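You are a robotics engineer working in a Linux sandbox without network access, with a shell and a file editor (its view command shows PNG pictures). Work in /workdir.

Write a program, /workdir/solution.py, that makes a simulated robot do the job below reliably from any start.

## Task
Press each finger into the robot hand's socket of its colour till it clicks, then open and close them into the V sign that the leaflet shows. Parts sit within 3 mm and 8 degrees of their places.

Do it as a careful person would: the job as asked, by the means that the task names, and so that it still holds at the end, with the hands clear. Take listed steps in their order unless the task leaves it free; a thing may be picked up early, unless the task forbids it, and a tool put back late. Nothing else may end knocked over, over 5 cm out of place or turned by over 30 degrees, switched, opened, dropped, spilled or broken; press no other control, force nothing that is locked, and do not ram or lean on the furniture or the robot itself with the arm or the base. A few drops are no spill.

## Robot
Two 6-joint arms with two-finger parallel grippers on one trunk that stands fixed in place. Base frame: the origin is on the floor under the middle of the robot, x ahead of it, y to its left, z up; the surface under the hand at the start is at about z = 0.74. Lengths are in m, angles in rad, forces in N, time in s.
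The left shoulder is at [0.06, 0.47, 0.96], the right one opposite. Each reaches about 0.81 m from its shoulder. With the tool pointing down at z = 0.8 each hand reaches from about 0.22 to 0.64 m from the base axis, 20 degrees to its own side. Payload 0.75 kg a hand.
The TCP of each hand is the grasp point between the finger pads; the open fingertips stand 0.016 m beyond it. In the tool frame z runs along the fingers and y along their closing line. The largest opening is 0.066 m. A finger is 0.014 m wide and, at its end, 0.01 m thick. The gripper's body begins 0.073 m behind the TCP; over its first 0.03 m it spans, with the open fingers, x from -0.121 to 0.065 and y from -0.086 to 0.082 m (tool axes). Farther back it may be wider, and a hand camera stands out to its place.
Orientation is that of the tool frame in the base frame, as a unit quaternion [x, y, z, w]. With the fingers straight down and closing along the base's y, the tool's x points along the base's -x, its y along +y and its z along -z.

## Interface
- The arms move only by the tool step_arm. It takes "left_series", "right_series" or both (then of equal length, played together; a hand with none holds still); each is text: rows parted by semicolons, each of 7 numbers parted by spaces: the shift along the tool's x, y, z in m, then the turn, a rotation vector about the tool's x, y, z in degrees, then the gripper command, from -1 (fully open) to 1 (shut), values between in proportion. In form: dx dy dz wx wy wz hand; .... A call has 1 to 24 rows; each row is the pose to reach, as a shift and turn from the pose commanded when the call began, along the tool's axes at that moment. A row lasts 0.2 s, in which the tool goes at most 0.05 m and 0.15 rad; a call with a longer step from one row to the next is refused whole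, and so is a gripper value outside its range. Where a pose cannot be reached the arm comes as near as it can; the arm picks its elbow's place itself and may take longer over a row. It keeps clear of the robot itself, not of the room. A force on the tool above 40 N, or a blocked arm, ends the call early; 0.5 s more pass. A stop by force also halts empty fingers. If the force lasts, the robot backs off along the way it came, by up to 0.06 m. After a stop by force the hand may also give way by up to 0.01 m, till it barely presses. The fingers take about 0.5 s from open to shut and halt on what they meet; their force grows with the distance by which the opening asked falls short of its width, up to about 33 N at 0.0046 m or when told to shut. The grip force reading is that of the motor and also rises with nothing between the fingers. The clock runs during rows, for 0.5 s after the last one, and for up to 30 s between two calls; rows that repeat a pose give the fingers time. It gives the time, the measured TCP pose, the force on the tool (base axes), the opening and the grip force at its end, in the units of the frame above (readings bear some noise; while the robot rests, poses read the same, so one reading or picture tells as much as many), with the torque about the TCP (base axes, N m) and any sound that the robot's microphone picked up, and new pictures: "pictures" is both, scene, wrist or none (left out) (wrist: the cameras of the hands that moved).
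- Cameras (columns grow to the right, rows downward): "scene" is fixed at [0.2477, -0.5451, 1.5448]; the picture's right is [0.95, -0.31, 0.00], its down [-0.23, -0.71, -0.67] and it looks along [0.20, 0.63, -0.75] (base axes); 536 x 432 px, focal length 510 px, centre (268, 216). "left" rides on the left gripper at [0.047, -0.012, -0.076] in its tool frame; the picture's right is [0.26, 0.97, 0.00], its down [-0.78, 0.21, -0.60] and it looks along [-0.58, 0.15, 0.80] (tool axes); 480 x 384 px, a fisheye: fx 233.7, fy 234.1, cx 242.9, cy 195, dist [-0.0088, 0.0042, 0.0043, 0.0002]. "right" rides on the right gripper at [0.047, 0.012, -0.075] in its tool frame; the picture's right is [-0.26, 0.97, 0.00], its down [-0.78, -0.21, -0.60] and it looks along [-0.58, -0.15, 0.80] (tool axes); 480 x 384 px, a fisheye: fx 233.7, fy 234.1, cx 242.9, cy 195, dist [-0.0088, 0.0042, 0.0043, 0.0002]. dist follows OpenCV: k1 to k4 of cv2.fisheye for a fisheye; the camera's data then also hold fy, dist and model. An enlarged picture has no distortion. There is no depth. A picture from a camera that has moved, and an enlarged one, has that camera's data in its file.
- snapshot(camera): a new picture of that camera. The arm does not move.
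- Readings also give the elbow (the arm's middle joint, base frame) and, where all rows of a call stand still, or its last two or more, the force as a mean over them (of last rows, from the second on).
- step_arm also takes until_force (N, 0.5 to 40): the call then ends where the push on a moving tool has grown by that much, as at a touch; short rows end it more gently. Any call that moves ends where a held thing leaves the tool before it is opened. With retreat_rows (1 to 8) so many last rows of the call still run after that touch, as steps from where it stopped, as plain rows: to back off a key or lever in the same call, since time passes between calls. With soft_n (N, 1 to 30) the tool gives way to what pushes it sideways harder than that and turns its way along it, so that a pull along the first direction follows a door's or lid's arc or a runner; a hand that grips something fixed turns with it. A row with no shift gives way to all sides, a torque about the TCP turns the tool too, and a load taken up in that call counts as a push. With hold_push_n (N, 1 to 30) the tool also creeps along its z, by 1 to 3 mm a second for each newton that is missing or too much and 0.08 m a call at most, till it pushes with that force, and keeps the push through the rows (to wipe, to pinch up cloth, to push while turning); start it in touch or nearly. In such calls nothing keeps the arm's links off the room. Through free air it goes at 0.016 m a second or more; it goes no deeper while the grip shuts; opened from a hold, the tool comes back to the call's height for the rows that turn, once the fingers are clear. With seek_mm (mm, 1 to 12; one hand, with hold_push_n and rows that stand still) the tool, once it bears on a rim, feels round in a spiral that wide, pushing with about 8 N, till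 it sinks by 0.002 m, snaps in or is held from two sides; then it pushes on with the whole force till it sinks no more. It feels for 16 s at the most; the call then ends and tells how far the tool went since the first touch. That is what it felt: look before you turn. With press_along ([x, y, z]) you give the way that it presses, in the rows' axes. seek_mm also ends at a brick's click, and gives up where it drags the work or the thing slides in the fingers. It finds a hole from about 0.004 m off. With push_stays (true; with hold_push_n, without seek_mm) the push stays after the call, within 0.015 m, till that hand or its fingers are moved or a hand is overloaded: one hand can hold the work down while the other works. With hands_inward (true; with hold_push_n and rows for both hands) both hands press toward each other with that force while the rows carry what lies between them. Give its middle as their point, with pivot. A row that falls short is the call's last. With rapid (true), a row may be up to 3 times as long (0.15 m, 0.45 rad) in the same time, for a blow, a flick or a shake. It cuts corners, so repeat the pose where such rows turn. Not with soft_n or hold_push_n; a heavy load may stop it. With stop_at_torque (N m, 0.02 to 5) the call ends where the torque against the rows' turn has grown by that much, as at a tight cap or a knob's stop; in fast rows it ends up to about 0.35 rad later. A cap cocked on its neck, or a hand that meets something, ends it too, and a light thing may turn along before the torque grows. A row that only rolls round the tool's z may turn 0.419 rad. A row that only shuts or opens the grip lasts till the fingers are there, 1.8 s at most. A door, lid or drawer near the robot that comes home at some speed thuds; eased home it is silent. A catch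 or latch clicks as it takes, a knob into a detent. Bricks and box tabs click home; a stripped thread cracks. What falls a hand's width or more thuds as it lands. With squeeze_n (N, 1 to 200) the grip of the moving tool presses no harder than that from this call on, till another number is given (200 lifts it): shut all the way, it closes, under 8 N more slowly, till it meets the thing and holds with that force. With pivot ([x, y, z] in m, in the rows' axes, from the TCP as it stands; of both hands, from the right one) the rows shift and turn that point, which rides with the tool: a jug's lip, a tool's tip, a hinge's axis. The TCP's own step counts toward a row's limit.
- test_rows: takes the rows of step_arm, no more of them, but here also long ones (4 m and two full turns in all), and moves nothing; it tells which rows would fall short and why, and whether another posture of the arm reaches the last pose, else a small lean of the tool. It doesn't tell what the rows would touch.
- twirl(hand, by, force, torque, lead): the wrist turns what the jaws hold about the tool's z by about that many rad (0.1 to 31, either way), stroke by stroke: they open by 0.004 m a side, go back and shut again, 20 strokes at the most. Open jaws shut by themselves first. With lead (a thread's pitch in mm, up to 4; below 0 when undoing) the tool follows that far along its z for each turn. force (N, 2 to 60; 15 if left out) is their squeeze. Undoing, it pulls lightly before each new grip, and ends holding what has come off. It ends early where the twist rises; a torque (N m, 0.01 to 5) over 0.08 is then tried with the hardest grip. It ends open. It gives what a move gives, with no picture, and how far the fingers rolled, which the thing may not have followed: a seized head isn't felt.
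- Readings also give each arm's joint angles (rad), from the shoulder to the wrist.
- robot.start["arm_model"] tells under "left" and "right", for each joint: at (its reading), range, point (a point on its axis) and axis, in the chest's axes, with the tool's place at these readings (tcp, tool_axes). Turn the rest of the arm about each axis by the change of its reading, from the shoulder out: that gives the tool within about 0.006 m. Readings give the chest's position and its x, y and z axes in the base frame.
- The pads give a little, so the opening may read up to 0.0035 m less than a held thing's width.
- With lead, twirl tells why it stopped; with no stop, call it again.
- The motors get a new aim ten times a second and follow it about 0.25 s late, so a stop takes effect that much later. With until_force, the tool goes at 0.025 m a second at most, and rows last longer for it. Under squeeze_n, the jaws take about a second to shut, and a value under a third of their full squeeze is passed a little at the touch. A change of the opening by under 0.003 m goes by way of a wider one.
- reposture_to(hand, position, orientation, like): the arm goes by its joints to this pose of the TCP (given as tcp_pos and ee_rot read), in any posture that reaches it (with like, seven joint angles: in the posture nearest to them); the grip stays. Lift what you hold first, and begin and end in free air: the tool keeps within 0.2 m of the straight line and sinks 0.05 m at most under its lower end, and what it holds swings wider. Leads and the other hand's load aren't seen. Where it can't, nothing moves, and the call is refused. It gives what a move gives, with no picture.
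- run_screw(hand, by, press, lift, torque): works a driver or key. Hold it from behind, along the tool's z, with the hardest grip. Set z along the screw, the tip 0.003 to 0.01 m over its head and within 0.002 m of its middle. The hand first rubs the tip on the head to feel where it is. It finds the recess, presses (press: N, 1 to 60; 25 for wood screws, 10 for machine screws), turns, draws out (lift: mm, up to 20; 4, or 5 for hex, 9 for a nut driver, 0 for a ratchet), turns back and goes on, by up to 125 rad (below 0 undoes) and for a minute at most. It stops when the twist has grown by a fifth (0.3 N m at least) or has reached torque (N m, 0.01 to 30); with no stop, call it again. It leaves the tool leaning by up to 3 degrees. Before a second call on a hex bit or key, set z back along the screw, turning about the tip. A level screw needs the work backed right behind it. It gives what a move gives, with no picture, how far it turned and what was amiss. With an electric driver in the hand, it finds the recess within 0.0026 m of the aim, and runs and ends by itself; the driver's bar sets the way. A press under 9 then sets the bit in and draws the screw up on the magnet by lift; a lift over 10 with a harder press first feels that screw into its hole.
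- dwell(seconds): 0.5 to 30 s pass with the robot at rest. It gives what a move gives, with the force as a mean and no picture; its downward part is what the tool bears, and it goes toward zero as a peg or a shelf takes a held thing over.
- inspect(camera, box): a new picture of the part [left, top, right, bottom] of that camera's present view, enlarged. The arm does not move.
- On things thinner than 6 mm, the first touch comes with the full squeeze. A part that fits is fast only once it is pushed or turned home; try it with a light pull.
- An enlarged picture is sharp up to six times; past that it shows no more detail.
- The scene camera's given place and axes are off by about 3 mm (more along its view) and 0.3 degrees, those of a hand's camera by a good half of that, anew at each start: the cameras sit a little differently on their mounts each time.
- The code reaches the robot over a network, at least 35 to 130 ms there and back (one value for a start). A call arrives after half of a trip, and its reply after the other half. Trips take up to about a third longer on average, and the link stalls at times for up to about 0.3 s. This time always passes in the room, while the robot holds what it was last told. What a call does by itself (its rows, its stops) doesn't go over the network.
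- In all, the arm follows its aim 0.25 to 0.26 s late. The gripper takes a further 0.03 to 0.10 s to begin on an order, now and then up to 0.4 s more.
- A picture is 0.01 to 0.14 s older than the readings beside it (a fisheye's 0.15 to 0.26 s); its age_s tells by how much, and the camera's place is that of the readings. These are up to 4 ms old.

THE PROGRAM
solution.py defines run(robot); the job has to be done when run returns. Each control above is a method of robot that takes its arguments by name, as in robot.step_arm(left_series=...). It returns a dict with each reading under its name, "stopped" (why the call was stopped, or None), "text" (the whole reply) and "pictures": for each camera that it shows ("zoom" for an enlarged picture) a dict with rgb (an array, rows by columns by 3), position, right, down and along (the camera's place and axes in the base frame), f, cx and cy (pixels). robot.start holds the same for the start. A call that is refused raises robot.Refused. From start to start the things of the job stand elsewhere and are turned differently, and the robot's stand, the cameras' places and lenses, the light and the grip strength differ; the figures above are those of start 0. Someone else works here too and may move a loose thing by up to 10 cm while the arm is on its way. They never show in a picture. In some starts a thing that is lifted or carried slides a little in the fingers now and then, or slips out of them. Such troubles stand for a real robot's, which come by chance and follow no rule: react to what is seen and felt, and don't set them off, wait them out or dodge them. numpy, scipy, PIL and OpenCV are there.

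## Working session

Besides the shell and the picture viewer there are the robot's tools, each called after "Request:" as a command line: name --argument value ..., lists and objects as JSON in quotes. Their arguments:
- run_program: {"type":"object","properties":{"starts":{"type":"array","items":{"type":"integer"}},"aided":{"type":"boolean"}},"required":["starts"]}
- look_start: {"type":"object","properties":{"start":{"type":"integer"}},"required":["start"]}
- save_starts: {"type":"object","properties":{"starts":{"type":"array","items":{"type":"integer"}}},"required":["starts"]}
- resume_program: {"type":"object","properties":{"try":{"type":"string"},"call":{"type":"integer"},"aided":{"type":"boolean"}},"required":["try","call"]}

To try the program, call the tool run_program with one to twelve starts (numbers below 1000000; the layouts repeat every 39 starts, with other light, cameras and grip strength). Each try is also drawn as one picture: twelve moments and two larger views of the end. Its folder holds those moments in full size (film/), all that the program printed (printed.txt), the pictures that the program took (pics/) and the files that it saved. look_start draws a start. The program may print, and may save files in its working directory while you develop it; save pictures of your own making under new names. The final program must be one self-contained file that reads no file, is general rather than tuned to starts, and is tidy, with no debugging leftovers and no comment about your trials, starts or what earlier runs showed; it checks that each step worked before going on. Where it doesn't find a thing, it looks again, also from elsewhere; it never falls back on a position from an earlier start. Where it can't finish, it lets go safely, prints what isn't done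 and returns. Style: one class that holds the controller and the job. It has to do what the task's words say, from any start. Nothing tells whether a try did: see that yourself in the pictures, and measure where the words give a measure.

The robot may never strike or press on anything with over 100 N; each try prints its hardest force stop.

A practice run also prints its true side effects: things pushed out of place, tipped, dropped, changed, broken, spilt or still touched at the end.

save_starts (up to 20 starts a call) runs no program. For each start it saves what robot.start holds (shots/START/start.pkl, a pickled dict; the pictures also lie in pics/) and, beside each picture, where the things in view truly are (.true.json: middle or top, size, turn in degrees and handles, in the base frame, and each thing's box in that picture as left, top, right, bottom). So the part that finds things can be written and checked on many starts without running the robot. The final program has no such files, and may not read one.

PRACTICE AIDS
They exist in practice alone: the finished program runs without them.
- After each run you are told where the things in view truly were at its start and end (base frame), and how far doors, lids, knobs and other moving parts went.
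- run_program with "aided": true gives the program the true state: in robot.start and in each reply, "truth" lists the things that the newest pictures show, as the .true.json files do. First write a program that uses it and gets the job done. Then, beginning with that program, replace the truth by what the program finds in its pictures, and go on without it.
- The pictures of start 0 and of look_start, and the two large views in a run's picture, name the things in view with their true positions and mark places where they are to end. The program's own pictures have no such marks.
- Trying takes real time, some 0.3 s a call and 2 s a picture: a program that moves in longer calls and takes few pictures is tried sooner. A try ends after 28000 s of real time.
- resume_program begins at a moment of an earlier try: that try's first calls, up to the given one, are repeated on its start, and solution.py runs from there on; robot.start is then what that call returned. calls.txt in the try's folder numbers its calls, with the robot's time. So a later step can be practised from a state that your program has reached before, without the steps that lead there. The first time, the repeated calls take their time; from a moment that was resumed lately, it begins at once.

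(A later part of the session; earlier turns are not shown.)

```bash
cd /workdir; mkdir -p tmp; python3 - <<'E'
import pickle, json, numpy as np, cv2
from PIL import Image
ims=[]
for s in range(40):
    d=pickle.load(open(f'shots/{s}/start.pkl','rb'))
    T={}
    for c in ['scene','left','right']:
        for t in json.load(open(f'shots/{s}/pics/000_{c}.true.json'))['things']:
            T[t['name']]=t
    h=T.get('printed robot hand')
    print(s,'hand',h and (h['centre'],h['size'],h['yaw']), 'L',d['left_tcp_pos'],'R',d['right_tcp_pos'])
    for n in ['index finger','long finger','ring finger','little finger','thumb']:
        t=T.get('printed '+n)
        l=T.get(n+' link'); p=T.get(n+' tip')
        print('    ',n,t and (t['centre'],t['yaw'],t['tilt']), l and (l['now'],l['axis']), p and (p['now'],p['axis']))
    ims.append(d['pictures']['scene']['rgb'])
for k in range(0,40,6):
    g=ims[k:k+6]
    while len(g)<6: g.append(g[0]*0)
    Image.fromarray(np.vstack([np.hstack(g[:3]),np.hstack(g[3:])])).save(f'tmp/sc{k}.png')
E
```

```text
0 hand ([0.438, 0.141, 0.818], [0.152, 0.136, 0.156], -3.0) L [0.3755, 0.1839, 1.017] R [0.3161, -0.1595, 1.0771]
     index finger ([0.45, -0.131, 0.78], -56.0, 0) (0.0, [0.55, -0.81, -0.21]) (0.0, [0.55, -0.81, -0.21])
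     long finger ([0.526, -0.245, 0.78], -56.0, 3) None None
     ring finger ([0.501, -0.207, 0.78], -56.0, 0) (0.0, [0.55, -0.82, 0.12]) (0.0, [0.55, -0.82, 0.12])
     little finger ([0.423, -0.093, 0.78], -56.0, 3) (85.0, [0.55, -0.83, 0.14]) (85.0, [0.55, -0.83, 0.14])
     thumb ([0.475, -0.169, 0.78], -56.0, 0) None (0.0, [-0.83, -0.56, 0.0])
1 hand ([0.484, 0.108, 0.818], [0.152, 0.136, 0.156], -66.0) L [0.3305, 0.1284, 1.0376] R [0.3597, -0.2138, 1.0399]
     index finger ([0.533, -0.104, 0.78], -84.0, 0) (0.0, [0.1, -0.97, -0.21]) (0.0, [0.1, -0.97, -0.21])
     long finger ([0.546, -0.241, 0.78], -84.0, 3) (85.0, [0.09, -0.99, 0.12]) (85.0, [0.09, -0.99, 0.12])
     ring finger ([0.542, -0.195, 0.78], -84.0, 0) (0.0, [0.1, -0.99, 0.12]) (0.0, [0.1, -0.99, 0.12])
     little finger ([0.528, -0.058, 0.78], -84.0, 3) (85.0, [0.09, -0.99, 0.14]) (85.0, [0.09, -0.99, 0.14])
     thumb ([0.537, -0.15, 0.78], -84.0, 0) None (0.0, [-0.99, -0.1, 0.0])
2 hand ([0.438, 0.132, 0.818], [0.152, 0.136, 0.156], 101.0) L [0.2686, 0.1093, 1.0787] R [0.3939, -0.2451, 1.0378]
     index finger ([0.474, -0.168, 0.78], -51.0, 0) (0.0, [0.61, -0.76, -0.21]) (0.0, [0.61, -0.76, -0.21])
     long finger ([0.56, -0.275, 0.78], -51.0, 3) (85.0, [0.62, -0.78, 0.12]) (85.0, [0.62, -0.78, 0.12])
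     ring finger ([0.532, -0.239, 0.78], -51.0, 0) (0.0, [0.62, -0.77, 0.12]) (0.0, [0.62, -0.77, 0.12])
     little finger ([0.445, -0.132, 0.78], -51.0, 3) (85.0, [0.62, -0.77, 0.14]) (85.0, [0.62, -0.77, 0.14])
     thumb ([0.503, -0.203, 0.78], -51.0, 0) None (0.0, [-0.78, -0.63, 0.0])
3 hand ([0.354, 0.136, 0.818], [0.152, 0.136, 0.156], -18.0) L [0.3335, 0.1197, 0.9959] R [0.33, -0.1277, 1.0222]
     index finger ([0.482, -0.129, 0.78], -125.0, 0) (0.0, [-0.56, -0.8, -0.21]) (0.0, [-0.56, -0.8, -0.21])
     long finger ([0.402, -0.242, 0.78], -125.0, 3) (85.0, [-0.58, -0.81, 0.12]) (85.0, [-0.58, -0.81, 0.12])
     ring finger ([0.429, -0.204, 0.78], -125.0, 0) (0.0, [-0.57, -0.81, 0.12]) (0.0, [-0.57, -0.81, 0.12])
     little finger ([0.508, -0.091, 0.78], -125.0, 3) (85.0, [-0.58, -0.81, 0.14]) (85.0, [-0.58, -0.81, 0.14])
     thumb ([0.456, -0.167, 0.78], -125.0, 0) None (0.0, [-0.82, 0.58, 0.0])
4 hand ([0.308, -0.009, 0.818], [0.152, 0.136, 0.156], 90.0) L [0.3484, 0.0626, 0.996] R [0.2976, -0.192, 1.1211]
     index finger ([0.488, -0.155, 0.78], -104.0, 0) (0.0, [-0.24, -0.95, -0.21]) (0.0, [-0.24, -0.95, -0.21])
     long finger ([0.453, -0.288, 0.78], -104.0, 3) None None
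     ring finger ([0.465, -0.244, 0.78], -104.0, 0) None (0.0, [-0.24, -0.96, 0.12])
     little finger ([0.498, -0.11, 0.78], -104.0, 3) (85.0, [-0.25, -0.96, 0.14]) (85.0, [-0.25, -0.96, 0.14])
     thumb ([0.476, -0.199, 0.78], -104.0, 0) None (0.0, [-0.97, 0.24, 0.0])
5 hand ([0.413, 0.133, 0.818], [0.152, 0.136, 0.156], 56.0) L [0.2706, 0.1051, 1.0799] R [0.3247, -0.1412, 1.0219]
     index finger ([0.441, -0.131, 0.78], -98.0, 0) (0.0, [-0.14, -0.97, -0.21]) (0.0, [-0.14, -0.97, -0.21])
     long finger ([0.421, -0.267, 0.78], -98.0, 3) (85.0, [-0.15, -0.98, 0.12]) (85.0, [-0.15, -0.98, 0.12])
     ring finger ([0.428, -0.222, 0.78], -98.0, 0) (0.0, [-0.14, -0.98, 0.12]) (0.0, [-0.14, -0.98, 0.12])
     little finger ([0.448, -0.085, 0.78], -98.0, 3) (85.0, [-0.15, -0.98, 0.14]) (85.0, [-0.15, -0.98, 0.14])
     thumb ([0.435, -0.176, 0.78], -98.0, 0) None (0.0, [-0.99, 0.15, 0.0])
6 hand ([0.344, 0.102, 0.818], [0.152, 0.136, 0.156], 111.0) L [0.2869, 0.0425, 1.0625] R [0.3166, -0.1591, 1.0577]
     index finger ([0.361, -0.169, 0.78], -96.0, 0) (0.0, [-0.11, -0.97, -0.21]) (0.0, [-0.11, -0.97, -0.21])
     long finger ([0.345, -0.306, 0.78], -96.0, 3) (85.0, [-0.12, -0.99, 0.12]) (85.0, [-0.12, -0.99, 0.12])
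     ring finger ([0.351, -0.26, 0.78], -96.0, 0) (0.0, [-0.11, -0.99, 0.12]) (0.0, [-0.11, -0.99, 0.12])
     little finger ([0.365, -0.123, 0.78], -96.0, 3) (85.0, [-0.12, -0.98, 0.14]) (85.0, [-0.12, -0.98, 0.14])
     thumb ([0.356, -0.215, 0.78], -96.0, 0) None (0.0, [-0.99, 0.11, 0.0])
7 hand ([0.39, 0.074, 0.818], [0.152, 0.136, 0.156], -147.0) L [0.2754, 0.0922, 1.063] R [0.3562, -0.2188, 1.0426]
     index finger ([0.364, -0.146, 0.78], -86.0, 0) (0.0, [0.07, -0.98, -0.21]) (0.0, [0.07, -0.98, -0.21])
     long finger ([0.374, -0.284, 0.78], -86.0, 3) (85.0, [0.06, -0.99, 0.12]) (85.0, [0.06, -0.99, 0.12])
     ring finger ([0.371, -0.238, 0.78], -86.0, 0) (0.0, [0.07, -0.99, 0.12]) (0.0, [0.07, -0.99, 0.12])
     little finger ([0.361, -0.1, 0.78], -86.0, 3) (85.0, [0.06, -0.99, 0.14]) (85.0, [0.06, -0.99, 0.14])
     thumb ([0.368, -0.192, 0.78], -86.0, 0) None (0.0, [-1.0, -0.07, 0.0])
8 hand ([0.37, 0.096, 0.818], [0.152, 0.136, 0.156], -31.0) L [0.2861, 0.0506, 1.0506] R [0.3557, -0.2205, 1.0572]
     index finger ([0.307, -0.147, 0.78], -82.0, 0) (0.0, [0.14, -0.97, -0.21]) (0.0, [0.14, -0.97, -0.21])
     long finger ([0.326, -0.284, 0.78], -82.0, 3) (85.0, [0.14, -0.98, 0.12]) (85.0, [0.14, -0.98, 0.12])
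     ring finger ([0.32, -0.238, 0.78], -82.0, 0) (0.0, [0.14, -0.98, 0.12]) (0.0, [0.14, -0.98, 0.12])
     little finger ([0.3, -0.102, 0.78], -82.0, 3) (85.0, [0.14, -0.98, 0.14]) (85.0, [0.14, -0.98, 0.14])
     thumb ([0.314, -0.193, 0.78], -82.0, 0) None (0.0, [-0.99, -0.14, 0.0])
9 hand ([0.469, 0.207, 0.818], [0.152, 0.136, 0.156], -54.0) L [0.3115, 0.1693, 1.0714] R [0.3346, -0.1139, 1.0526]
     index finger ([0.418, -0.053, 0.78], -57.0, 0) (0.0, [0.53, -0.82, -0.21]) (0.0, [0.53, -0.82, -0.21])
     long finger ([0.491, -0.169, 0.78], -57.0, 3) (85.0, [0.53, -0.84, 0.12]) (85.0, [0.53, -0.84, 0.12])
     ring finger ([0.467, -0.13, 0.78], -57.0, 0) (0.0, [0.53, -0.84, 0.12]) (0.0, [0.53, -0.84, 0.12])
     little finger ([0.392, -0.014, 0.78], -57.0, 3) (85.0, [0.53, -0.84, 0.14]) (85.0, [0.53, -0.84, 0.14])
     thumb ([0.442, -0.091, 0.78], -57.0, 0) None (0.0, [-0.84, -0.54, 0.0])
10 hand ([0.366, 0.049, 0.818], [0.152, 0.136, 0.156], 97.0) L [0.3511, 0.0474, 1.0233] R [0.303, -0.183, 1.0927]
     index finger ([0.311, -0.154, 0.78], -81.0, 0) (0.0, [0.15, -0.97, -0.21]) (0.0, [0.15, -0.97, -0.21])
     long finger ([0.331, -0.291, 0.78], -81.0, 3) (85.0, [0.15, -0.98, 0.12]) None
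     ring finger ([0.325, -0.245, 0.78], -81.0, 0) (0.0, [0.15, -0.98, 0.12]) (0.0, [0.15, -0.98, 0.12])
     little finger ([0.303, -0.109, 0.78], -81.0, 3) (85.0, [0.14, -0.98, 0.14]) (85.0, [0.14, -0.98, 0.14])
     thumb ([0.318, -0.2, 0.78], -81.0, 0) None (0.0, [-0.99, -0.15, 0.0])
11 hand ([0.305, 0.201, 0.818], [0.152, 0.136, 0.156], 83.0) L [0.3606, 0.2116, 1.0352] R [0.3444, -0.0816, 1.0163]
     index finger ([0.421, -0.031, 0.78], -86.0, 0) (0.0, [0.07, -0.98, -0.21]) (0.0, [0.07, -0.98, -0.21])
     long finger ([0.431, -0.168, 0.78], -86.0, 3) (85.0, [0.07, -0.99, 0.12]) (85.0, [0.07, -0.99, 0.12])
     ring finger ([0.428, -0.122, 0.78], -86.0, 0) (0.0, [0.07, -0.99, 0.12]) (0.0, [0.07, -0.99, 0.12])
     little finger ([0.417, 0.015, 0.78], -86.0, 3) (85.0, [0.07, -0.99, 0.14]) (85.0, [0.07, -0.99, 0.14])
     thumb ([0.425, -0.077, 0.78], -86.0, 0) None (0.0, [-1.0, -0.07, 0.0])
12 hand ([0.463, 0.143, 0.818], [0.152, 0.136, 0.156], -166.0) L [0.314, 0.1639, 1.0868] R [0.3335, -0.1187, 0.9966]
     index finger ([0.399, -0.027, 0.78], -117.0, 0) (0.0, [-0.45, -0.87, -0.21]) (0.0, [-0.45, -0.87, -0.21])
     long finger ([0.335, -0.15, 0.78], -117.0, 3) (85.0, [-0.46, -0.88, 0.12]) (85.0, [-0.46, -0.88, 0.12])
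     ring finger ([0.357, -0.109, 0.78], -117.0, 0) (0.0, [-0.45, -0.88, 0.12]) (0.0, [-0.45, -0.88, 0.12])
     little finger ([0.419, 0.014, 0.78], -117.0, 3) (85.0, [-0.46, -0.88, 0.14]) (85.0, [-0.46, -0.88, 0.14])
     thumb ([0.378, -0.068, 0.78], -117.0, 0) None (0.0, [-0.89, 0.46, 0.0])
13 hand ([0.495, 0.115, 0.818], [0.152, 0.136, 0.156], 18.0) L [0.2664, 0.1152, 1.0677] R [0.3683, -0.1988, 1.0391]
     index finger ([0.398, -0.066, 0.78], -94.0, 0) (0.0, [-0.06, -0.98, -0.21]) (0.0, [-0.06, -0.98, -0.21])
     long finger ([0.389, -0.204, 0.78], -94.0, 3) (85.0, [-0.07, -0.99, 0.12]) (85.0, [-0.07, -0.99, 0.12])
     ring finger ([0.392, -0.158, 0.78], -94.0, 0) (0.0, [-0.06, -0.99, 0.12]) (0.0, [-0.06, -0.99, 0.12])
     little finger ([0.401, -0.02, 0.78], -94.0, 3) (85.0, [-0.07, -0.99, 0.14]) (85.0, [-0.07, -0.99, 0.14])
     thumb ([0.395, -0.112, 0.78], -94.0, 0) None (0.0, [-1.0, 0.06, 0.0])
14 hand ([0.456, 0.012, 0.818], [0.152, 0.136, 0.156], -35.0) L [0.2889, 0.0232, 1.0378] R [0.4371, -0.3261, 1.0449]
     index finger ([0.425, -0.216, 0.78], -119.0, 0) (0.0, [-0.48, -0.85, -0.21]) (0.0, [-0.48, -0.85, -0.21])
     long finger ([0.358, -0.336, 0.78], -119.0, 3) (85.0, [-0.49, -0.86, 0.12]) (85.0, [-0.49, -0.86, 0.12])
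     ring finger ([0.381, -0.297, 0.78], -119.0, 0) (0.0, [-0.48, -0.87, 0.12]) (0.0, [-0.48, -0.87, 0.12])
     little finger ([0.447, -0.176, 0.78], -119.0, 3) (85.0, [-0.49, -0.86, 0.14]) (85.0, [-0.49, -0.86, 0.14])
     thumb ([0.403, -0.256, 0.78], -119.0, 0) None (0.0, [-0.87, 0.49, 0.0])
15 hand ([0.562, 0.018, 0.818], [0.152, 0.136, 0.156], 80.0) L [0.2867, 0.0475, 1.0727] R [0.3455, -0.2353, 1.0512]
     index finger ([0.332, -0.138, 0.78], -90.0, 0) (0.0, [0.0, -0.98, -0.21]) (0.0, [0.0, -0.98, -0.21])
     long finger ([0.331, -0.276, 0.78], -90.0, 3) (85.0, [0.0, -0.99, 0.12]) (85.0, [0.0, -0.99, 0.12])
     ring finger ([0.332, -0.23, 0.78], -90.0, 0) (0.0, [0.0, -0.99, 0.12]) (0.0, [0.0, -0.99, 0.12])
     little finger ([0.331, -0.092, 0.78], -90.0, 3) (85.0, [0.0, -0.99, 0.14]) (85.0, [0.0, -0.99, 0.14])
     thumb ([0.332, -0.184, 0.78], -90.0, 0) None (0.0, [-1.0, 0.0, 0.0])
16 hand ([0.473, 0.181, 0.818], [0.152, 0.136, 0.156], 103.0) L [0.3799, 0.2496, 1.0388] R [0.2807, -0.0727, 1.0536]
     index finger ([0.348, -0.035, 0.78], -87.0, 0) (0.0, [0.05, -0.98, -0.21]) (0.0, [0.05, -0.98, -0.21])
     long finger ([0.354, -0.173, 0.78], -87.0, 3) (85.0, [0.04, -0.99, 0.12]) (85.0, [0.04, -0.99, 0.12])
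     ring finger ([0.353, -0.127, 0.78], -87.0, 0) (0.0, [0.05, -0.99, 0.12]) (0.0, [0.05, -0.99, 0.12])
     little finger ([0.345, 0.011, 0.78], -87.0, 3) (85.0, [0.04, -0.99, 0.14]) (85.0, [0.04, -0.99, 0.14])
     thumb ([0.351, -0.081, 0.78], -87.0, 0) None (0.0, [-1.0, -0.05, 0.0])
17 hand ([0.516, 0.181, 0.818], [0.152, 0.136, 0.156], 8.0) L [0.3292, 0.1309, 1.0322] R [0.3306, -0.7138, 1.0444]
     index finger ([0.525, -0.123, 0.78], -67.0, 0) (0.0, [0.39, -0.9, -0.21]) (0.0, [0.39, -0.9, -0.21])
     long finger ([0.579, -0.25, 0.78], -67.0, 3) None None
     ring finger ([0.561, -0.207, 0.78], -67.0, 0) None None
     little finger ([0.506, -0.081, 0.78], -67.0, 3) (85.0, [0.39, -0.91, 0.14]) (85.0, [0.39, -0.91, 0.14])
     thumb ([0.543, -0.165, 0.78], -67.0, 0) None (0.0, [-0.92, -0.4, 0.0])
18 hand ([0.354, -0.066, 0.818], [0.152, 0.136, 0.156], 90.0) L [0.2869, 0.0427, 1.0499] R [0.3495, -0.2304, 1.0201]
     index finger ([0.482, -0.119, 0.78], -99.0, 0) (0.0, [-0.16, -0.97, -0.21]) (0.0, [-0.16, -0.97, -0.21])
     long finger ([0.459, -0.255, 0.78], -99.0, 3) (85.0, [-0.17, -0.98, 0.12]) (85.0, [-0.17, -0.98, 0.12])
     ring finger ([0.467, -0.209, 0.78], -99.0, 0) (0.0, [-0.16, -0.98, 0.12]) (0.0, [-0.16, -0.98, 0.12])
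     little finger ([0.489, -0.073, 0.78], -99.0, 3) (85.0, [-0.17, -0.98, 0.14]) (85.0, [-0.17, -0.98, 0.14])
     thumb ([0.474, -0.164, 0.78], -99.0, 0) None (0.0, [-0.99, 0.16, 0.0])
19 hand ([0.482, 0.134, 0.818], [0.152, 0.136, 0.156], 129.0) L [0.3724, 0.19, 0.9966] R [0.3354, -0.1116, 1.029]
     index finger ([0.395, -0.058, 0.78], -92.0, 0) (0.0, [-0.04, -0.98, -0.21]) (0.0, [-0.04, -0.98, -0.21])
     long finger ([0.389, -0.196, 0.78], -92.0, 3) (85.0, [-0.04, -0.99, 0.12]) (85.0, [-0.04, -0.99, 0.12])
     ring finger ([0.391, -0.15, 0.78], -92.0, 0) (0.0, [-0.04, -0.99, 0.12]) (0.0, [-0.04, -0.99, 0.12])
     little finger ([0.396, -0.012, 0.78], -92.0, 3) (85.0, [-0.04, -0.99, 0.14]) (85.0, [-0.04, -0.99, 0.14])
     thumb ([0.393, -0.104, 0.78], -92.0, 0) None (0.0, [-1.0, 0.04, 0.0])
20 hand ([0.4, 0.079, 0.818], [0.152, 0.136, 0.156], -19.0) L [0.2711, 0.1038, 1.0737] R [0.396, -0.2909, 1.0806]
     index finger ([0.324, -0.137, 0.78], -66.0, 0) (0.0, [0.39, -0.9, -0.21]) (0.0, [0.39, -0.9, -0.21])
     long finger ([0.379, -0.263, 0.78], -66.0, 3) (85.0, [0.39, -0.91, 0.12]) (85.0, [0.39, -0.91, 0.12])
     ring finger ([0.361, -0.221, 0.78], -66.0, 0) (0.0, [0.4, -0.91, 0.12]) (0.0, [0.4, -0.91, 0.12])
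     little finger ([0.305, -0.095, 0.78], -66.0, 3) (85.0, [0.39, -0.91, 0.14]) None
     thumb ([0.343, -0.179, 0.78], -66.0, 0) None (0.0, [-0.92, -0.4, 0.0])
21 hand ([0.436, 0.13, 0.818], [0.152, 0.136, 0.156], -96.0) L [0.3092, 0.1736, 1.0952] R [0.3353, -0.1138, 1.0364]
     index finger ([0.456, -0.06, 0.78], -77.0, 0) (0.0, [0.23, -0.95, -0.21]) (0.0, [0.23, -0.95, -0.21])
     long finger ([0.488, -0.194, 0.78], -77.0, 3) (85.0, [0.22, -0.97, 0.12]) (85.0, [0.22, -0.97, 0.12])
     ring finger ([0.478, -0.149, 0.78], -77.0, 0) (0.0, [0.23, -0.97, 0.12]) (0.0, [0.23, -0.97, 0.12])
     little finger ([0.445, -0.015, 0.78], -77.0, 3) (85.0, [0.22, -0.97, 0.14]) (85.0, [0.22, -0.97, 0.14])
     thumb ([0.467, -0.104, 0.78], -77.0, 0) None (0.0, [-0.97, -0.23, 0.0])
22 hand ([0.338, 0.065, 0.818], [0.152, 0.136, 0.156], -27.0) L [0.3499, 0.0542, 0.995] R [0.3144, -0.1622, 1.0828]
     index finger ([0.417, -0.149, 0.78], -119.0, 0) (0.0, [-0.48, -0.85, -0.21]) (0.0, [-0.48, -0.85, -0.21])
     long finger ([0.349, -0.269, 0.78], -119.0, 3) (85.0, [-0.49, -0.86, 0.12]) (85.0, [-0.49, -0.86, 0.12])
     ring finger ([0.372, -0.229, 0.78], -119.0, 0) (0.0, [-0.48, -0.87, 0.12]) (0.0, [-0.48, -0.87, 0.12])
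     little finger ([0.439, -0.108, 0.78], -119.0, 3) (85.0, [-0.49, -0.86, 0.14]) (85.0, [-0.49, -0.86, 0.14])
     thumb ([0.394, -0.189, 0.78], -119.0, 0) None (0.0, [-0.87, 0.49, 0.0])
23 hand ([0.437, 0.122, 0.818], [0.152, 0.136, 0.156], -172.0) L [0.3747, 0.1854, 0.9967] R [0.3261, -0.1381, 1.0571]
     index finger ([0.339, -0.079, 0.78], -84.0, 0) (0.0, [0.1, -0.97, -0.21]) (0.0, [0.1, -0.97, -0.21])
     long finger ([0.352, -0.217, 0.78], -84.0, 3) (85.0, [0.09, -0.99, 0.12]) None
     ring finger ([0.348, -0.171, 0.78], -84.0, 0) (0.0, [0.1, -0.99, 0.12]) (0.0, [0.1, -0.99, 0.12])
     little finger ([0.334, -0.034, 0.78], -84.0, 3) (85.0, [0.09, -0.99, 0.14]) (85.0, [0.09, -0.99, 0.14])
     thumb ([0.344, -0.125, 0.78], -84.0, 0) None (0.0, [-1.0, -0.1, 0.0])
24 hand ([0.359, 0.1, 0.818], [0.152, 0.136, 0.156], 84.0) L [0.3132, 0.1664, 1.0522] R [0.3791, -0.177, 0.9961]
     index finger ([0.403, -0.072, 0.78], -114.0, 0) (0.0, [-0.39, -0.9, -0.21]) (0.0, [-0.39, -0.9, -0.21])
     long finger ([0.348, -0.198, 0.78], -114.0, 3) (85.0, [-0.4, -0.91, 0.12]) (85.0, [-0.4, -0.91, 0.12])
     ring finger ([0.367, -0.156, 0.78], -114.0, 0) (0.0, [-0.4, -0.91, 0.12]) (0.0, [-0.4, -0.91, 0.12])
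     little finger ([0.421, -0.029, 0.78], -114.0, 3) (85.0, [-0.4, -0.9, 0.14]) (85.0, [-0.4, -0.9, 0.14])
     thumb ([0.385, -0.114, 0.78], -114.0, 0) None (0.0, [-0.92, 0.4, 0.0])
25 hand ([0.347, 0.121, 0.818], [0.152, 0.136, 0.156], 169.0) L [0.3176, 0.1571, 1.0618] R [0.33, -0.128, 1.0307]
     index finger ([0.429, -0.108, 0.78], -98.0, 0) (0.0, [-0.13, -0.97, -0.21]) (0.0, [-0.13, -0.97, -0.21])
     long finger ([0.41, -0.245, 0.78], -98.0, 3) (85.0, [-0.14, -0.98, 0.12]) (85.0, [-0.14, -0.98, 0.12])
     ring finger ([0.416, -0.199, 0.78], -98.0, 0) (0.0, [-0.13, -0.98, 0.12]) (0.0, [-0.13, -0.98, 0.12])
     little finger ([0.434, -0.062, 0.78], -98.0, 3) (85.0, [-0.14, -0.98, 0.14]) (85.0, [-0.14, -0.98, 0.14])
     thumb ([0.423, -0.154, 0.78], -98.0, 0) None (0.0, [-0.99, 0.13, 0.0])
26 hand ([0.363, 0.129, 0.818], [0.152, 0.136, 0.156], 10.0) L [0.2804, 0.0739, 1.0637] R [0.3192, -0.1532, 1.0317]
     index finger ([0.446, -0.121, 0.78], -97.0, 0) (0.0, [-0.12, -0.97, -0.21]) (0.0, [-0.12, -0.97, -0.21])
     long finger ([0.429, -0.258, 0.78], -97.0, 3) (85.0, [-0.13, -0.98, 0.12]) (85.0, [-0.13, -0.98, 0.12])
     ring finger ([0.435, -0.212, 0.78], -97.0, 0) (0.0, [-0.12, -0.99, 0.12]) (0.0, [-0.12, -0.99, 0.12])
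     little finger ([0.451, -0.075, 0.78], -97.0, 3) (85.0, [-0.13, -0.98, 0.14]) (85.0, [-0.13, -0.98, 0.14])
     thumb ([0.441, -0.166, 0.78], -97.0, 0) None (0.0, [-0.99, 0.12, 0.0])
27 hand ([0.391, 0.064, 0.818], [0.152, 0.136, 0.156], -145.0) L [0.2787, 0.0815, 1.0565] R [0.3447, -0.2378, 1.0804]
     index finger ([0.504, -0.158, 0.78], -89.0, 0) (0.0, [0.01, -0.98, -0.21]) (0.0, [0.01, -0.98, -0.21])
     long finger ([0.505, -0.296, 0.78], -89.0, 3) (85.0, [0.01, -0.99, 0.12]) (85.0, [0.01, -0.99, 0.12])
     ring finger ([0.505, -0.25, 0.78], -89.0, 0) (0.0, [0.01, -0.99, 0.12]) (0.0, [0.01, -0.99, 0.12])
     little finger ([0.503, -0.112, 0.78], -89.0, 3) (85.0, [0.01, -0.99, 0.14]) (85.0, [0.01, -0.99, 0.14])
     thumb ([0.504, -0.204, 0.78], -89.0, 0) None (0.0, [-1.0, -0.01, 0.0])
28 hand ([0.367, 0.071, 0.818], [0.152, 0.136, 0.156], -32.0) L [0.2853, 0.0523, 1.0671] R [0.3684, -0.2596, 1.0863]
     index finger ([0.488, -0.22, 0.78], -61.0, 0) (0.0, [0.47, -0.86, -0.21]) (0.0, [0.47, -0.86, -0.21])
     long finger ([0.554, -0.342, 0.78], -61.0, 3) (85.0, [0.47, -0.87, 0.12]) (85.0, [0.47, -0.87, 0.12])
     ring finger ([0.532, -0.301, 0.78], -61.0, 0) (0.0, [0.48, -0.87, 0.12]) (0.0, [0.48, -0.87, 0.12])
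     little finger ([0.465, -0.18, 0.78], -61.0, 3) (85.0, [0.47, -0.87, 0.14]) (85.0, [0.47, -0.87, 0.14])
     thumb ([0.51, -0.261, 0.78], -61.0, 0) None (0.0, [-0.88, -0.48, 0.0])
29 hand ([0.434, 0.047, 0.818], [0.152, 0.136, 0.156], -17.0) L [0.3406, 0.096, 0.9968] R [0.408, -0.2486, 1.0254]
     index finger ([0.395, -0.167, 0.78], -104.0, 0) (0.0, [-0.24, -0.95, -0.21]) (0.0, [-0.24, -0.95, -0.21])
     long finger ([0.361, -0.301, 0.78], -104.0, 3) (85.0, [-0.25, -0.96, 0.12]) (85.0, [-0.25, -0.96, 0.12])
     ring finger ([0.373, -0.257, 0.78], -104.0, 0) (0.0, [-0.24, -0.96, 0.12]) (0.0, [-0.24, -0.96, 0.12])
     little finger ([0.406, -0.123, 0.78], -104.0, 3) (85.0, [-0.25, -0.96, 0.14]) (85.0, [-0.25, -0.96, 0.14])
     thumb ([0.384, -0.212, 0.78], -104.0, 0) None (0.0, [-0.97, 0.24, 0.0])
30 hand ([0.418, 0.193, 0.818], [0.152, 0.136, 0.156], 26.0) L [0.3326, 0.1224, 0.9964] R [0.341, -0.0955, 1.0335]
     index finger ([0.411, -0.124, 0.78], -63.0, 0) (0.0, [0.44, -0.87, -0.21]) (0.0, [0.44, -0.87, -0.21])
     long finger ([0.473, -0.247, 0.78], -63.0, 3) (85.0, [0.45, -0.89, 0.12]) (85.0, [0.45, -0.89, 0.12])
     ring finger ([0.453, -0.206, 0.78], -63.0, 0) (0.0, [0.45, -0.88, 0.12]) (0.0, [0.45, -0.88, 0.12])
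     little finger ([0.39, -0.083, 0.78], -63.0, 3) (85.0, [0.44, -0.89, 0.14]) (85.0, [0.44, -0.89, 0.14])
     thumb ([0.432, -0.165, 0.78], -63.0, 0) None (0.0, [-0.89, -0.45, 0.0])
31 hand ([0.446, 0.124, 0.818], [0.152, 0.136, 0.156], 154.0) L [0.3276, 0.1341, 0.9964] R [0.3232, -0.719, 0.9857]
     index finger ([0.497, -0.09, 0.78], -103.0, 0) (0.0, [-0.23, -0.95, -0.21]) (0.0, [-0.23, -0.95, -0.21])
     long finger ([0.465, -0.224, 0.78], -103.0, 3) None None
     ring finger ([0.476, -0.179, 0.78], -103.0, 0) None None
     little finger ([0.508, -0.045, 0.78], -103.0, 3) (85.0, [-0.24, -0.96, 0.14]) (85.0, [-0.24, -0.96, 0.14])
     thumb ([0.487, -0.135, 0.78], -103.0, 0) None (0.0, [-0.97, 0.23, 0.0])
32 hand ([0.424, 0.028, 0.818], [0.152, 0.136, 0.156], 37.0) L [0.3486, 0.0634, 1.0228] R [0.3534, -0.3597, 1.1035]
     index finger ([0.326, -0.22, 0.78], -87.0, 0) (0.0, [0.05, -0.98, -0.21]) (0.0, [0.05, -0.98, -0.21])
     long finger ([0.333, -0.358, 0.78], -87.0, 3) (85.0, [0.05, -0.99, 0.12]) (85.0, [0.05, -0.99, 0.12])
     ring finger ([0.331, -0.312, 0.78], -87.0, 0) (0.0, [0.05, -0.99, 0.12]) (0.0, [0.05, -0.99, 0.12])
     little finger ([0.323, -0.174, 0.78], -87.0, 3) (85.0, [0.05, -0.99, 0.14]) None
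     thumb ([0.329, -0.266, 0.78], -87.0, 0) None (0.0, [-1.0, -0.05, 0.0])
33 hand ([0.439, 0.223, 0.818], [0.152, 0.136, 0.156], 151.0) L [0.346, 0.2351, 1.0649] R [0.3464, -0.0736, 1.035]
     index finger ([0.468, -0.051, 0.78], -112.0, 0) (0.0, [-0.36, -0.91, -0.21]) (0.0, [-0.36, -0.91, -0.21])
     long finger ([0.416, -0.179, 0.78], -112.0, 3) (85.0, [-0.37, -0.92, 0.12]) (85.0, [-0.37, -0.92, 0.12])
     ring finger ([0.434, -0.137, 0.78], -112.0, 0) (0.0, [-0.37, -0.92, 0.12]) (0.0, [-0.37, -0.92, 0.12])
     little finger ([0.484, -0.008, 0.78], -112.0, 3) (85.0, [-0.37, -0.92, 0.14]) (85.0, [-0.37, -0.92, 0.14])
     thumb ([0.451, -0.094, 0.78], -112.0, 0) None (0.0, [-0.93, 0.37, 0.0])
34 hand ([0.426, 0.18, 0.818], [0.152, 0.136, 0.156], -109.0) L [0.3204, 0.1502, 1.0264] R [0.2649, -0.1187, 1.0779]
     index finger ([0.419, -0.128, 0.78], -114.0, 0) (0.0, [-0.4, -0.89, -0.21]) (0.0, [-0.4, -0.89, -0.21])
     long finger ([0.362, -0.254, 0.78], -114.0, 3) (85.0, [-0.41, -0.9, 0.12]) (85.0, [-0.41, -0.9, 0.12])
     ring finger ([0.382, -0.212, 0.78], -114.0, 0) (0.0, [-0.4, -0.91, 0.12]) (0.0, [-0.4, -0.91, 0.12])
     little finger ([0.437, -0.086, 0.78], -114.0, 3) (85.0, [-0.41, -0.9, 0.14]) (85.0, [-0.41, -0.9, 0.14])
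     thumb ([0.4, -0.17, 0.78], -114.0, 0) None (0.0, [-0.91, 0.41, 0.0])
35 hand ([0.399, 0.103, 0.818], [0.152, 0.136, 0.156], -115.0) L [0.3222, 0.1462, 1.0289] R [0.3287, -0.1313, 1.0368]
     index finger ([0.437, -0.104, 0.78], -78.0, 0) (0.0, [0.21, -0.96, -0.21]) (0.0, [0.21, -0.96, -0.21])
     long finger ([0.465, -0.239, 0.78], -78.0, 3) (85.0, [0.2, -0.97, 0.12]) (85.0, [0.2, -0.97, 0.12])
     ring finger ([0.456, -0.194, 0.78], -78.0, 0) (0.0, [0.21, -0.97, 0.12]) (0.0, [0.21, -0.97, 0.12])
     little finger ([0.427, -0.059, 0.78], -78.0, 3) (85.0, [0.2, -0.97, 0.14]) (85.0, [0.2, -0.97, 0.14])
     thumb ([0.446, -0.149, 0.78], -78.0, 0) None (0.0, [-0.98, -0.21, 0.0])
36 hand ([0.373, 0.103, 0.818], [0.152, 0.136, 0.156], 174.0) L [0.3349, 0.1163, 0.9959] R [0.3093, -0.1732, 1.0861]
     index finger ([0.52, -0.107, 0.78], -72.0, 0) (0.0, [0.3, -0.93, -0.21]) (0.0, [0.3, -0.93, -0.21])
     long finger ([0.563, -0.238, 0.78], -72.0, 3) None None
     ring finger ([0.549, -0.194, 0.78], -72.0, 0) None (0.0, [0.31, -0.94, 0.12])
     little finger ([0.506, -0.063, 0.78], -72.0, 3) (85.0, [0.3, -0.94, 0.14]) (85.0, [0.3, -0.94, 0.14])
     thumb ([0.535, -0.151, 0.78], -72.0, 0) None (0.0, [-0.95, -0.31, 0.0])
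37 hand ([0.511, 0.199, 0.818], [0.152, 0.136, 0.156], -108.0) L [0.3423, 0.24, 1.0256] R [0.3287, -0.1318, 1.059]
     index finger ([0.444, -0.045, 0.78], -114.0, 0) (0.0, [-0.39, -0.9, -0.21]) (0.0, [-0.39, -0.9, -0.21])
     long finger ([0.389, -0.171, 0.78], -114.0, 3) (85.0, [-0.4, -0.91, 0.12]) (85.0, [-0.4, -0.91, 0.12])
     ring finger ([0.408, -0.129, 0.78], -114.0, 0) (0.0, [-0.4, -0.91, 0.12]) (0.0, [-0.4, -0.91, 0.12])
     little finger ([0.462, -0.003, 0.78], -114.0, 3) None None
     thumb ([0.426, -0.087, 0.78], -114.0, 0) None (0.0, [-0.92, 0.4, 0.0])
38 hand ([0.568, -0.089, 0.818], [0.152, 0.136, 0.156], 89.0) L [0.3515, 0.0427, 1.033] R [0.3389, -0.2903, 1.0575]
     index finger ([0.339, -0.105, 0.78], -80.0, 0) (0.0, [0.18, -0.96, -0.21]) (0.0, [0.18, -0.96, -0.21])
     long finger ([0.363, -0.241, 0.78], -80.0, 3) (85.0, [0.17, -0.98, 0.12]) (85.0, [0.17, -0.98, 0.12])
     ring finger ([0.356, -0.196, 0.78], -80.0, 0) (0.0, [0.18, -0.98, 0.12]) (0.0, [0.18, -0.98, 0.12])
     little finger ([0.33, -0.06, 0.78], -80.0, 3) (85.0, [0.17, -0.98, 0.14]) (85.0, [0.17, -0.98, 0.14])
     thumb ([0.347, -0.15, 0.78], -80.0, 0) None (0.0, [-0.98, -0.18, 0.0])
39 hand ([0.438, 0.141, 0.818], [0.152, 0.136, 0.156], -3.0) L [0.326, 0.1383, 0.997] R [0.3252, -0.1408, 1.0405]
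     index finger ([0.45, -0.131, 0.78], -56.0, 0) (0.0, [0.55, -0.81, -0.21]) (0.0, [0.55, -0.81, -0.21])
     long finger ([0.526, -0.245, 0.78], -56.0, 3) None None
     ring finger ([0.501, -0.207, 0.78], -56.0, 0) (0.0, [0.55, -0.82, 0.12]) (0.0, [0.55, -0.82, 0.12])
     little finger ([0.423, -0.093, 0.78], -56.0, 3) (85.0, [0.55, -0.83, 0.14]) (85.0, [0.55, -0.83, 0.14])
     thumb ([0.475, -0.169, 0.78], -56.0, 0) None (0.0, [-0.83, -0.56, 0.0])
```

View /workdir/tmp/sc0.png

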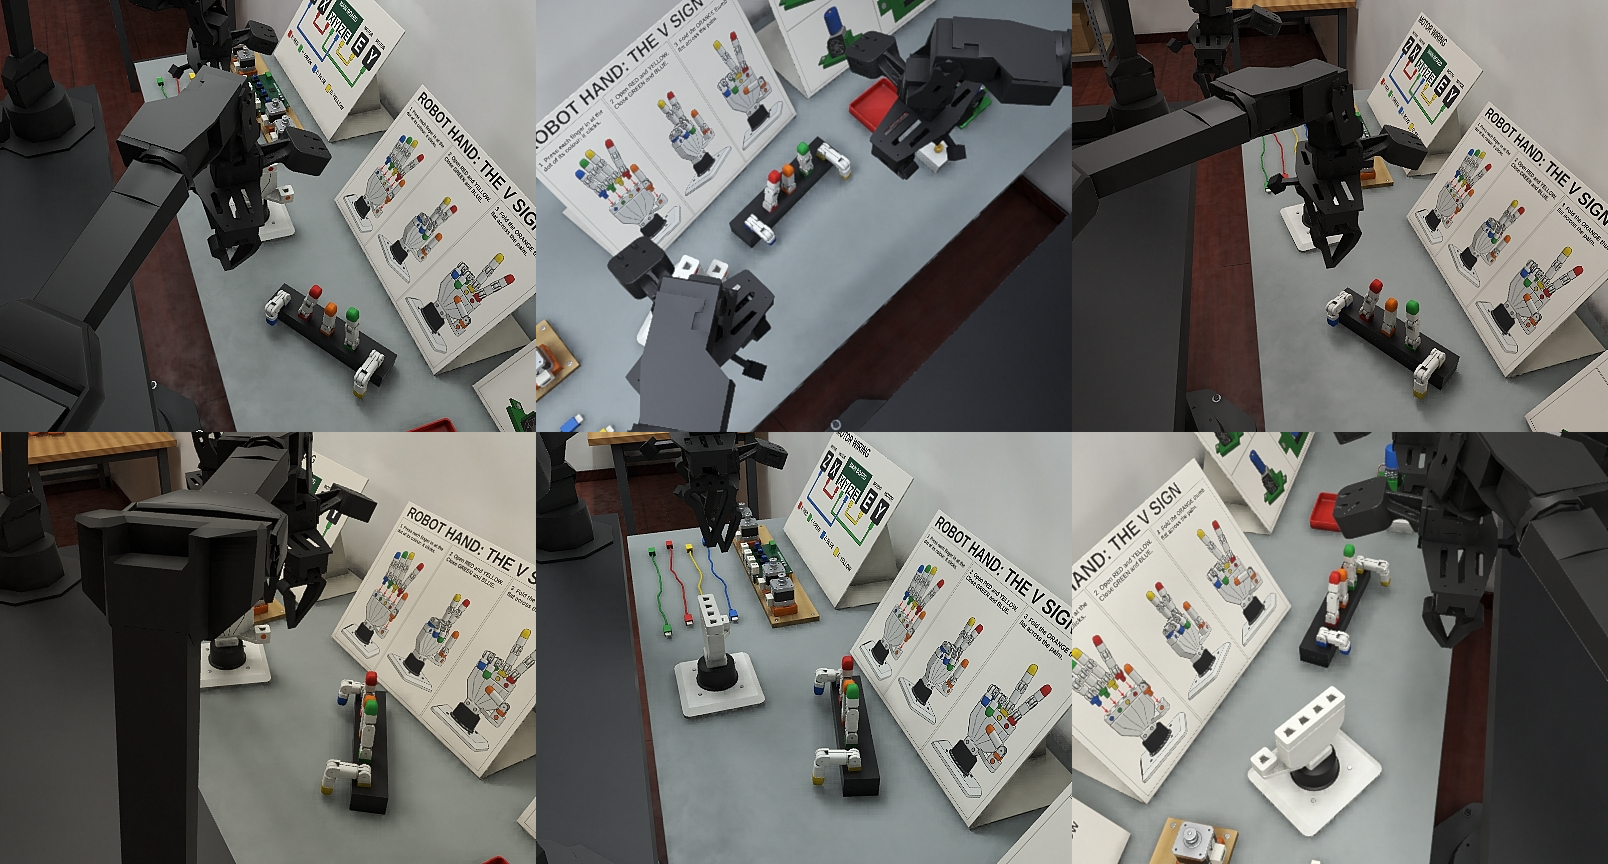

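View /workdir/tmp/sc6.png

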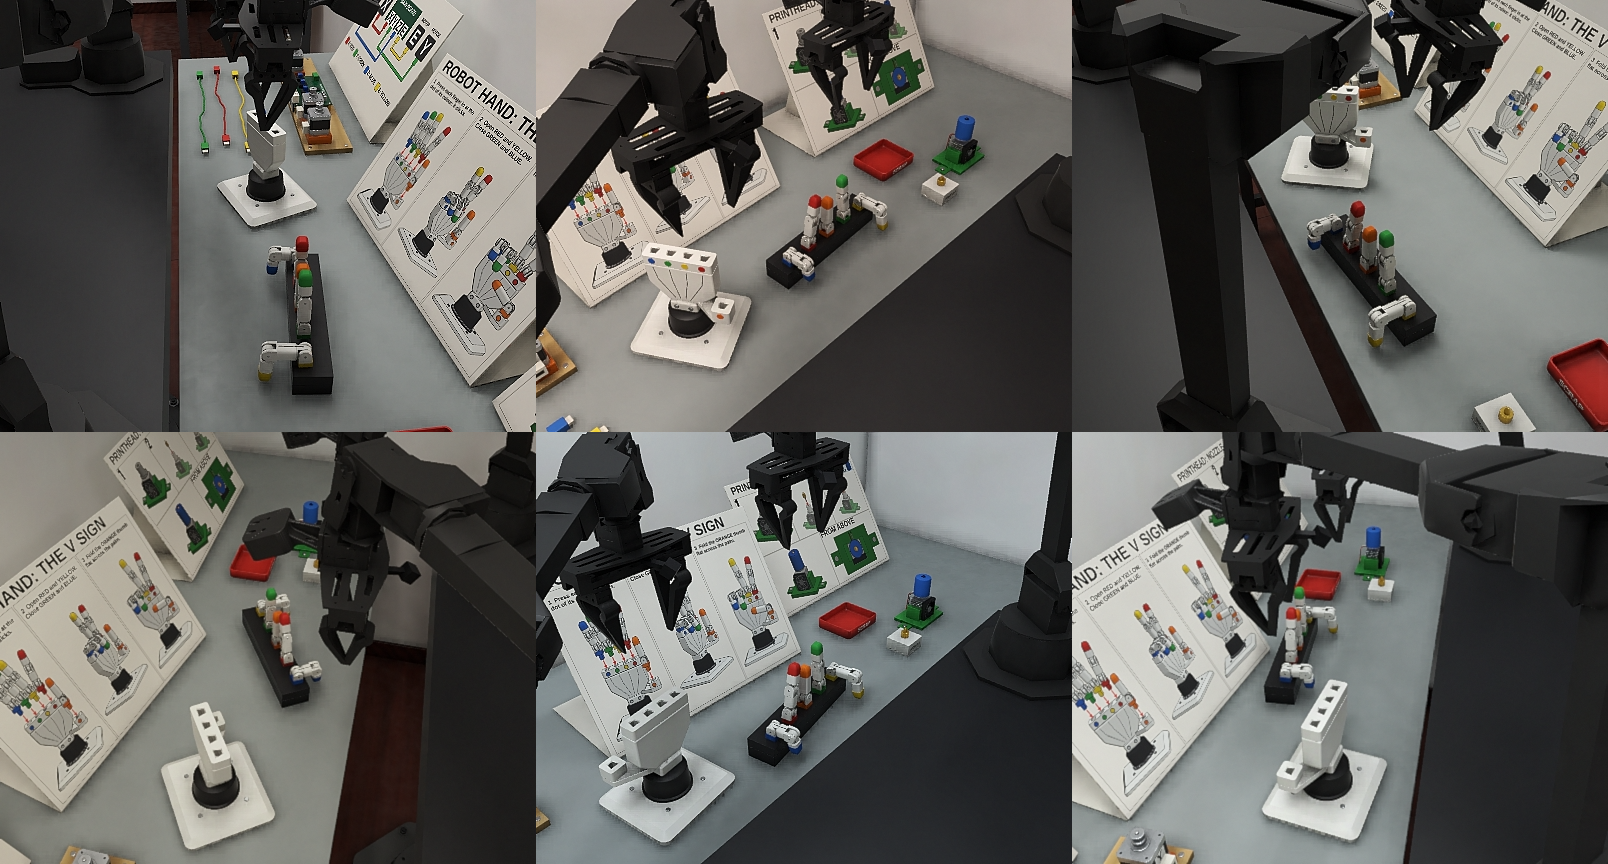

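View /workdir/tmp/sc12.png

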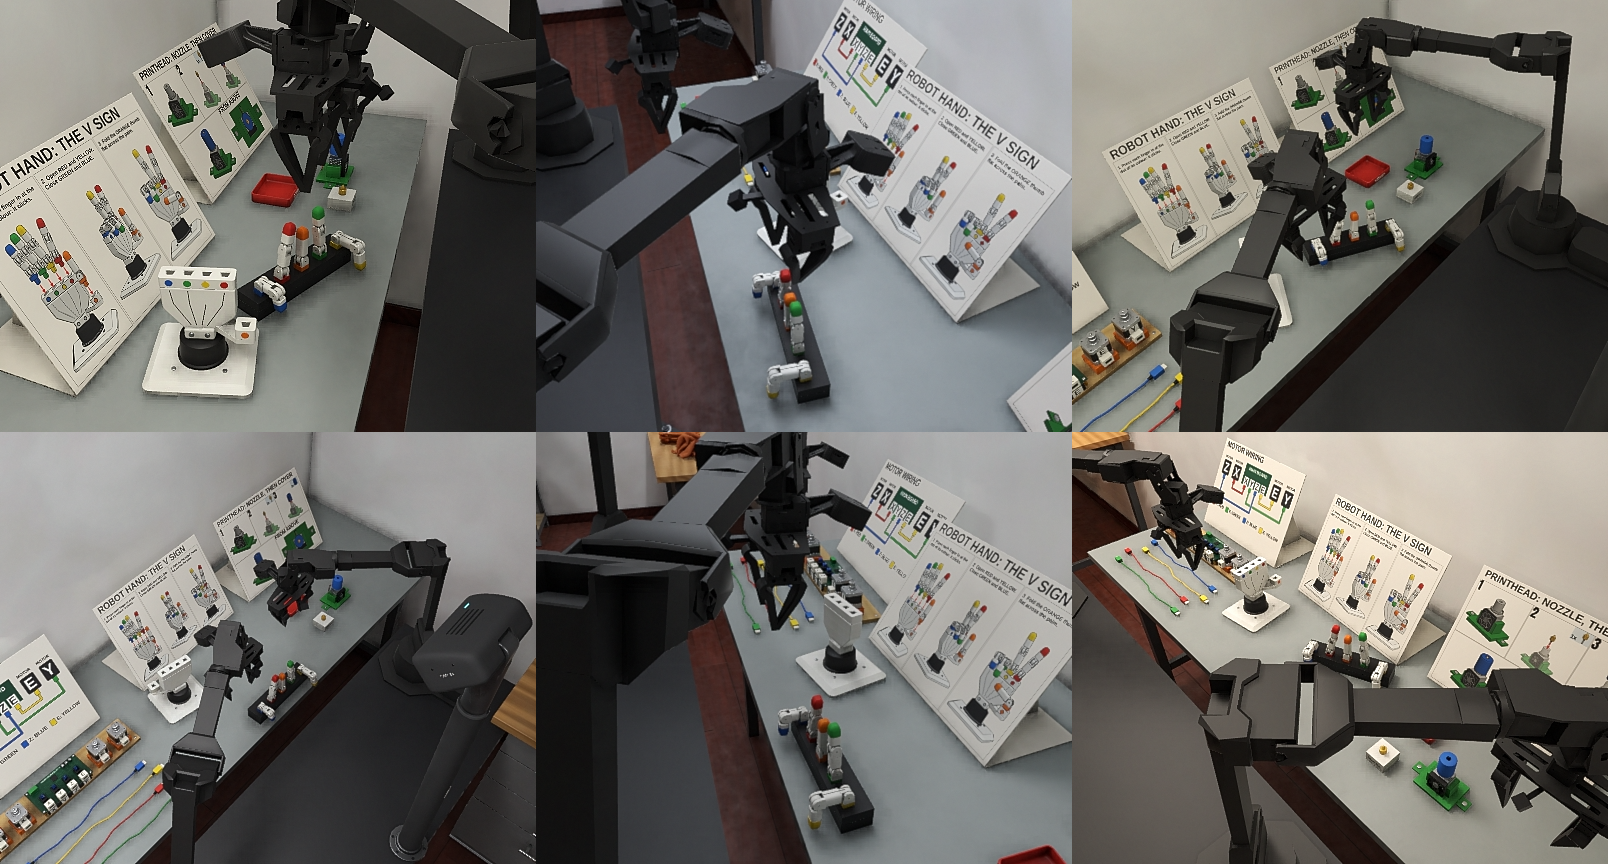

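```bash
cd /workdir; cat > solution.py <<'E'
import numpy as np, json, pickle, os
from PIL import Image
def run(robot):
    print(os.getcwd(), os.listdir('.'))
    print([a for a in dir(robot) if not a.startswith('_')])
    print(json.dumps(robot.start['truth']))
    for box in ([0,80,220,400],[130,240,290,400],[160,250,250,322],[245,195,375,315],[245,260,305,312],[320,220,380,280],[265,200,345,285],[200,300,270,356]):
        r=robot.inspect(camera='scene',box=box)
        print(r['text'])
        print({k:(v.shape if k=='rgb' else v) for k,v in r['pictures']['zoom'].items()})
E
```

```text
(no output)
```

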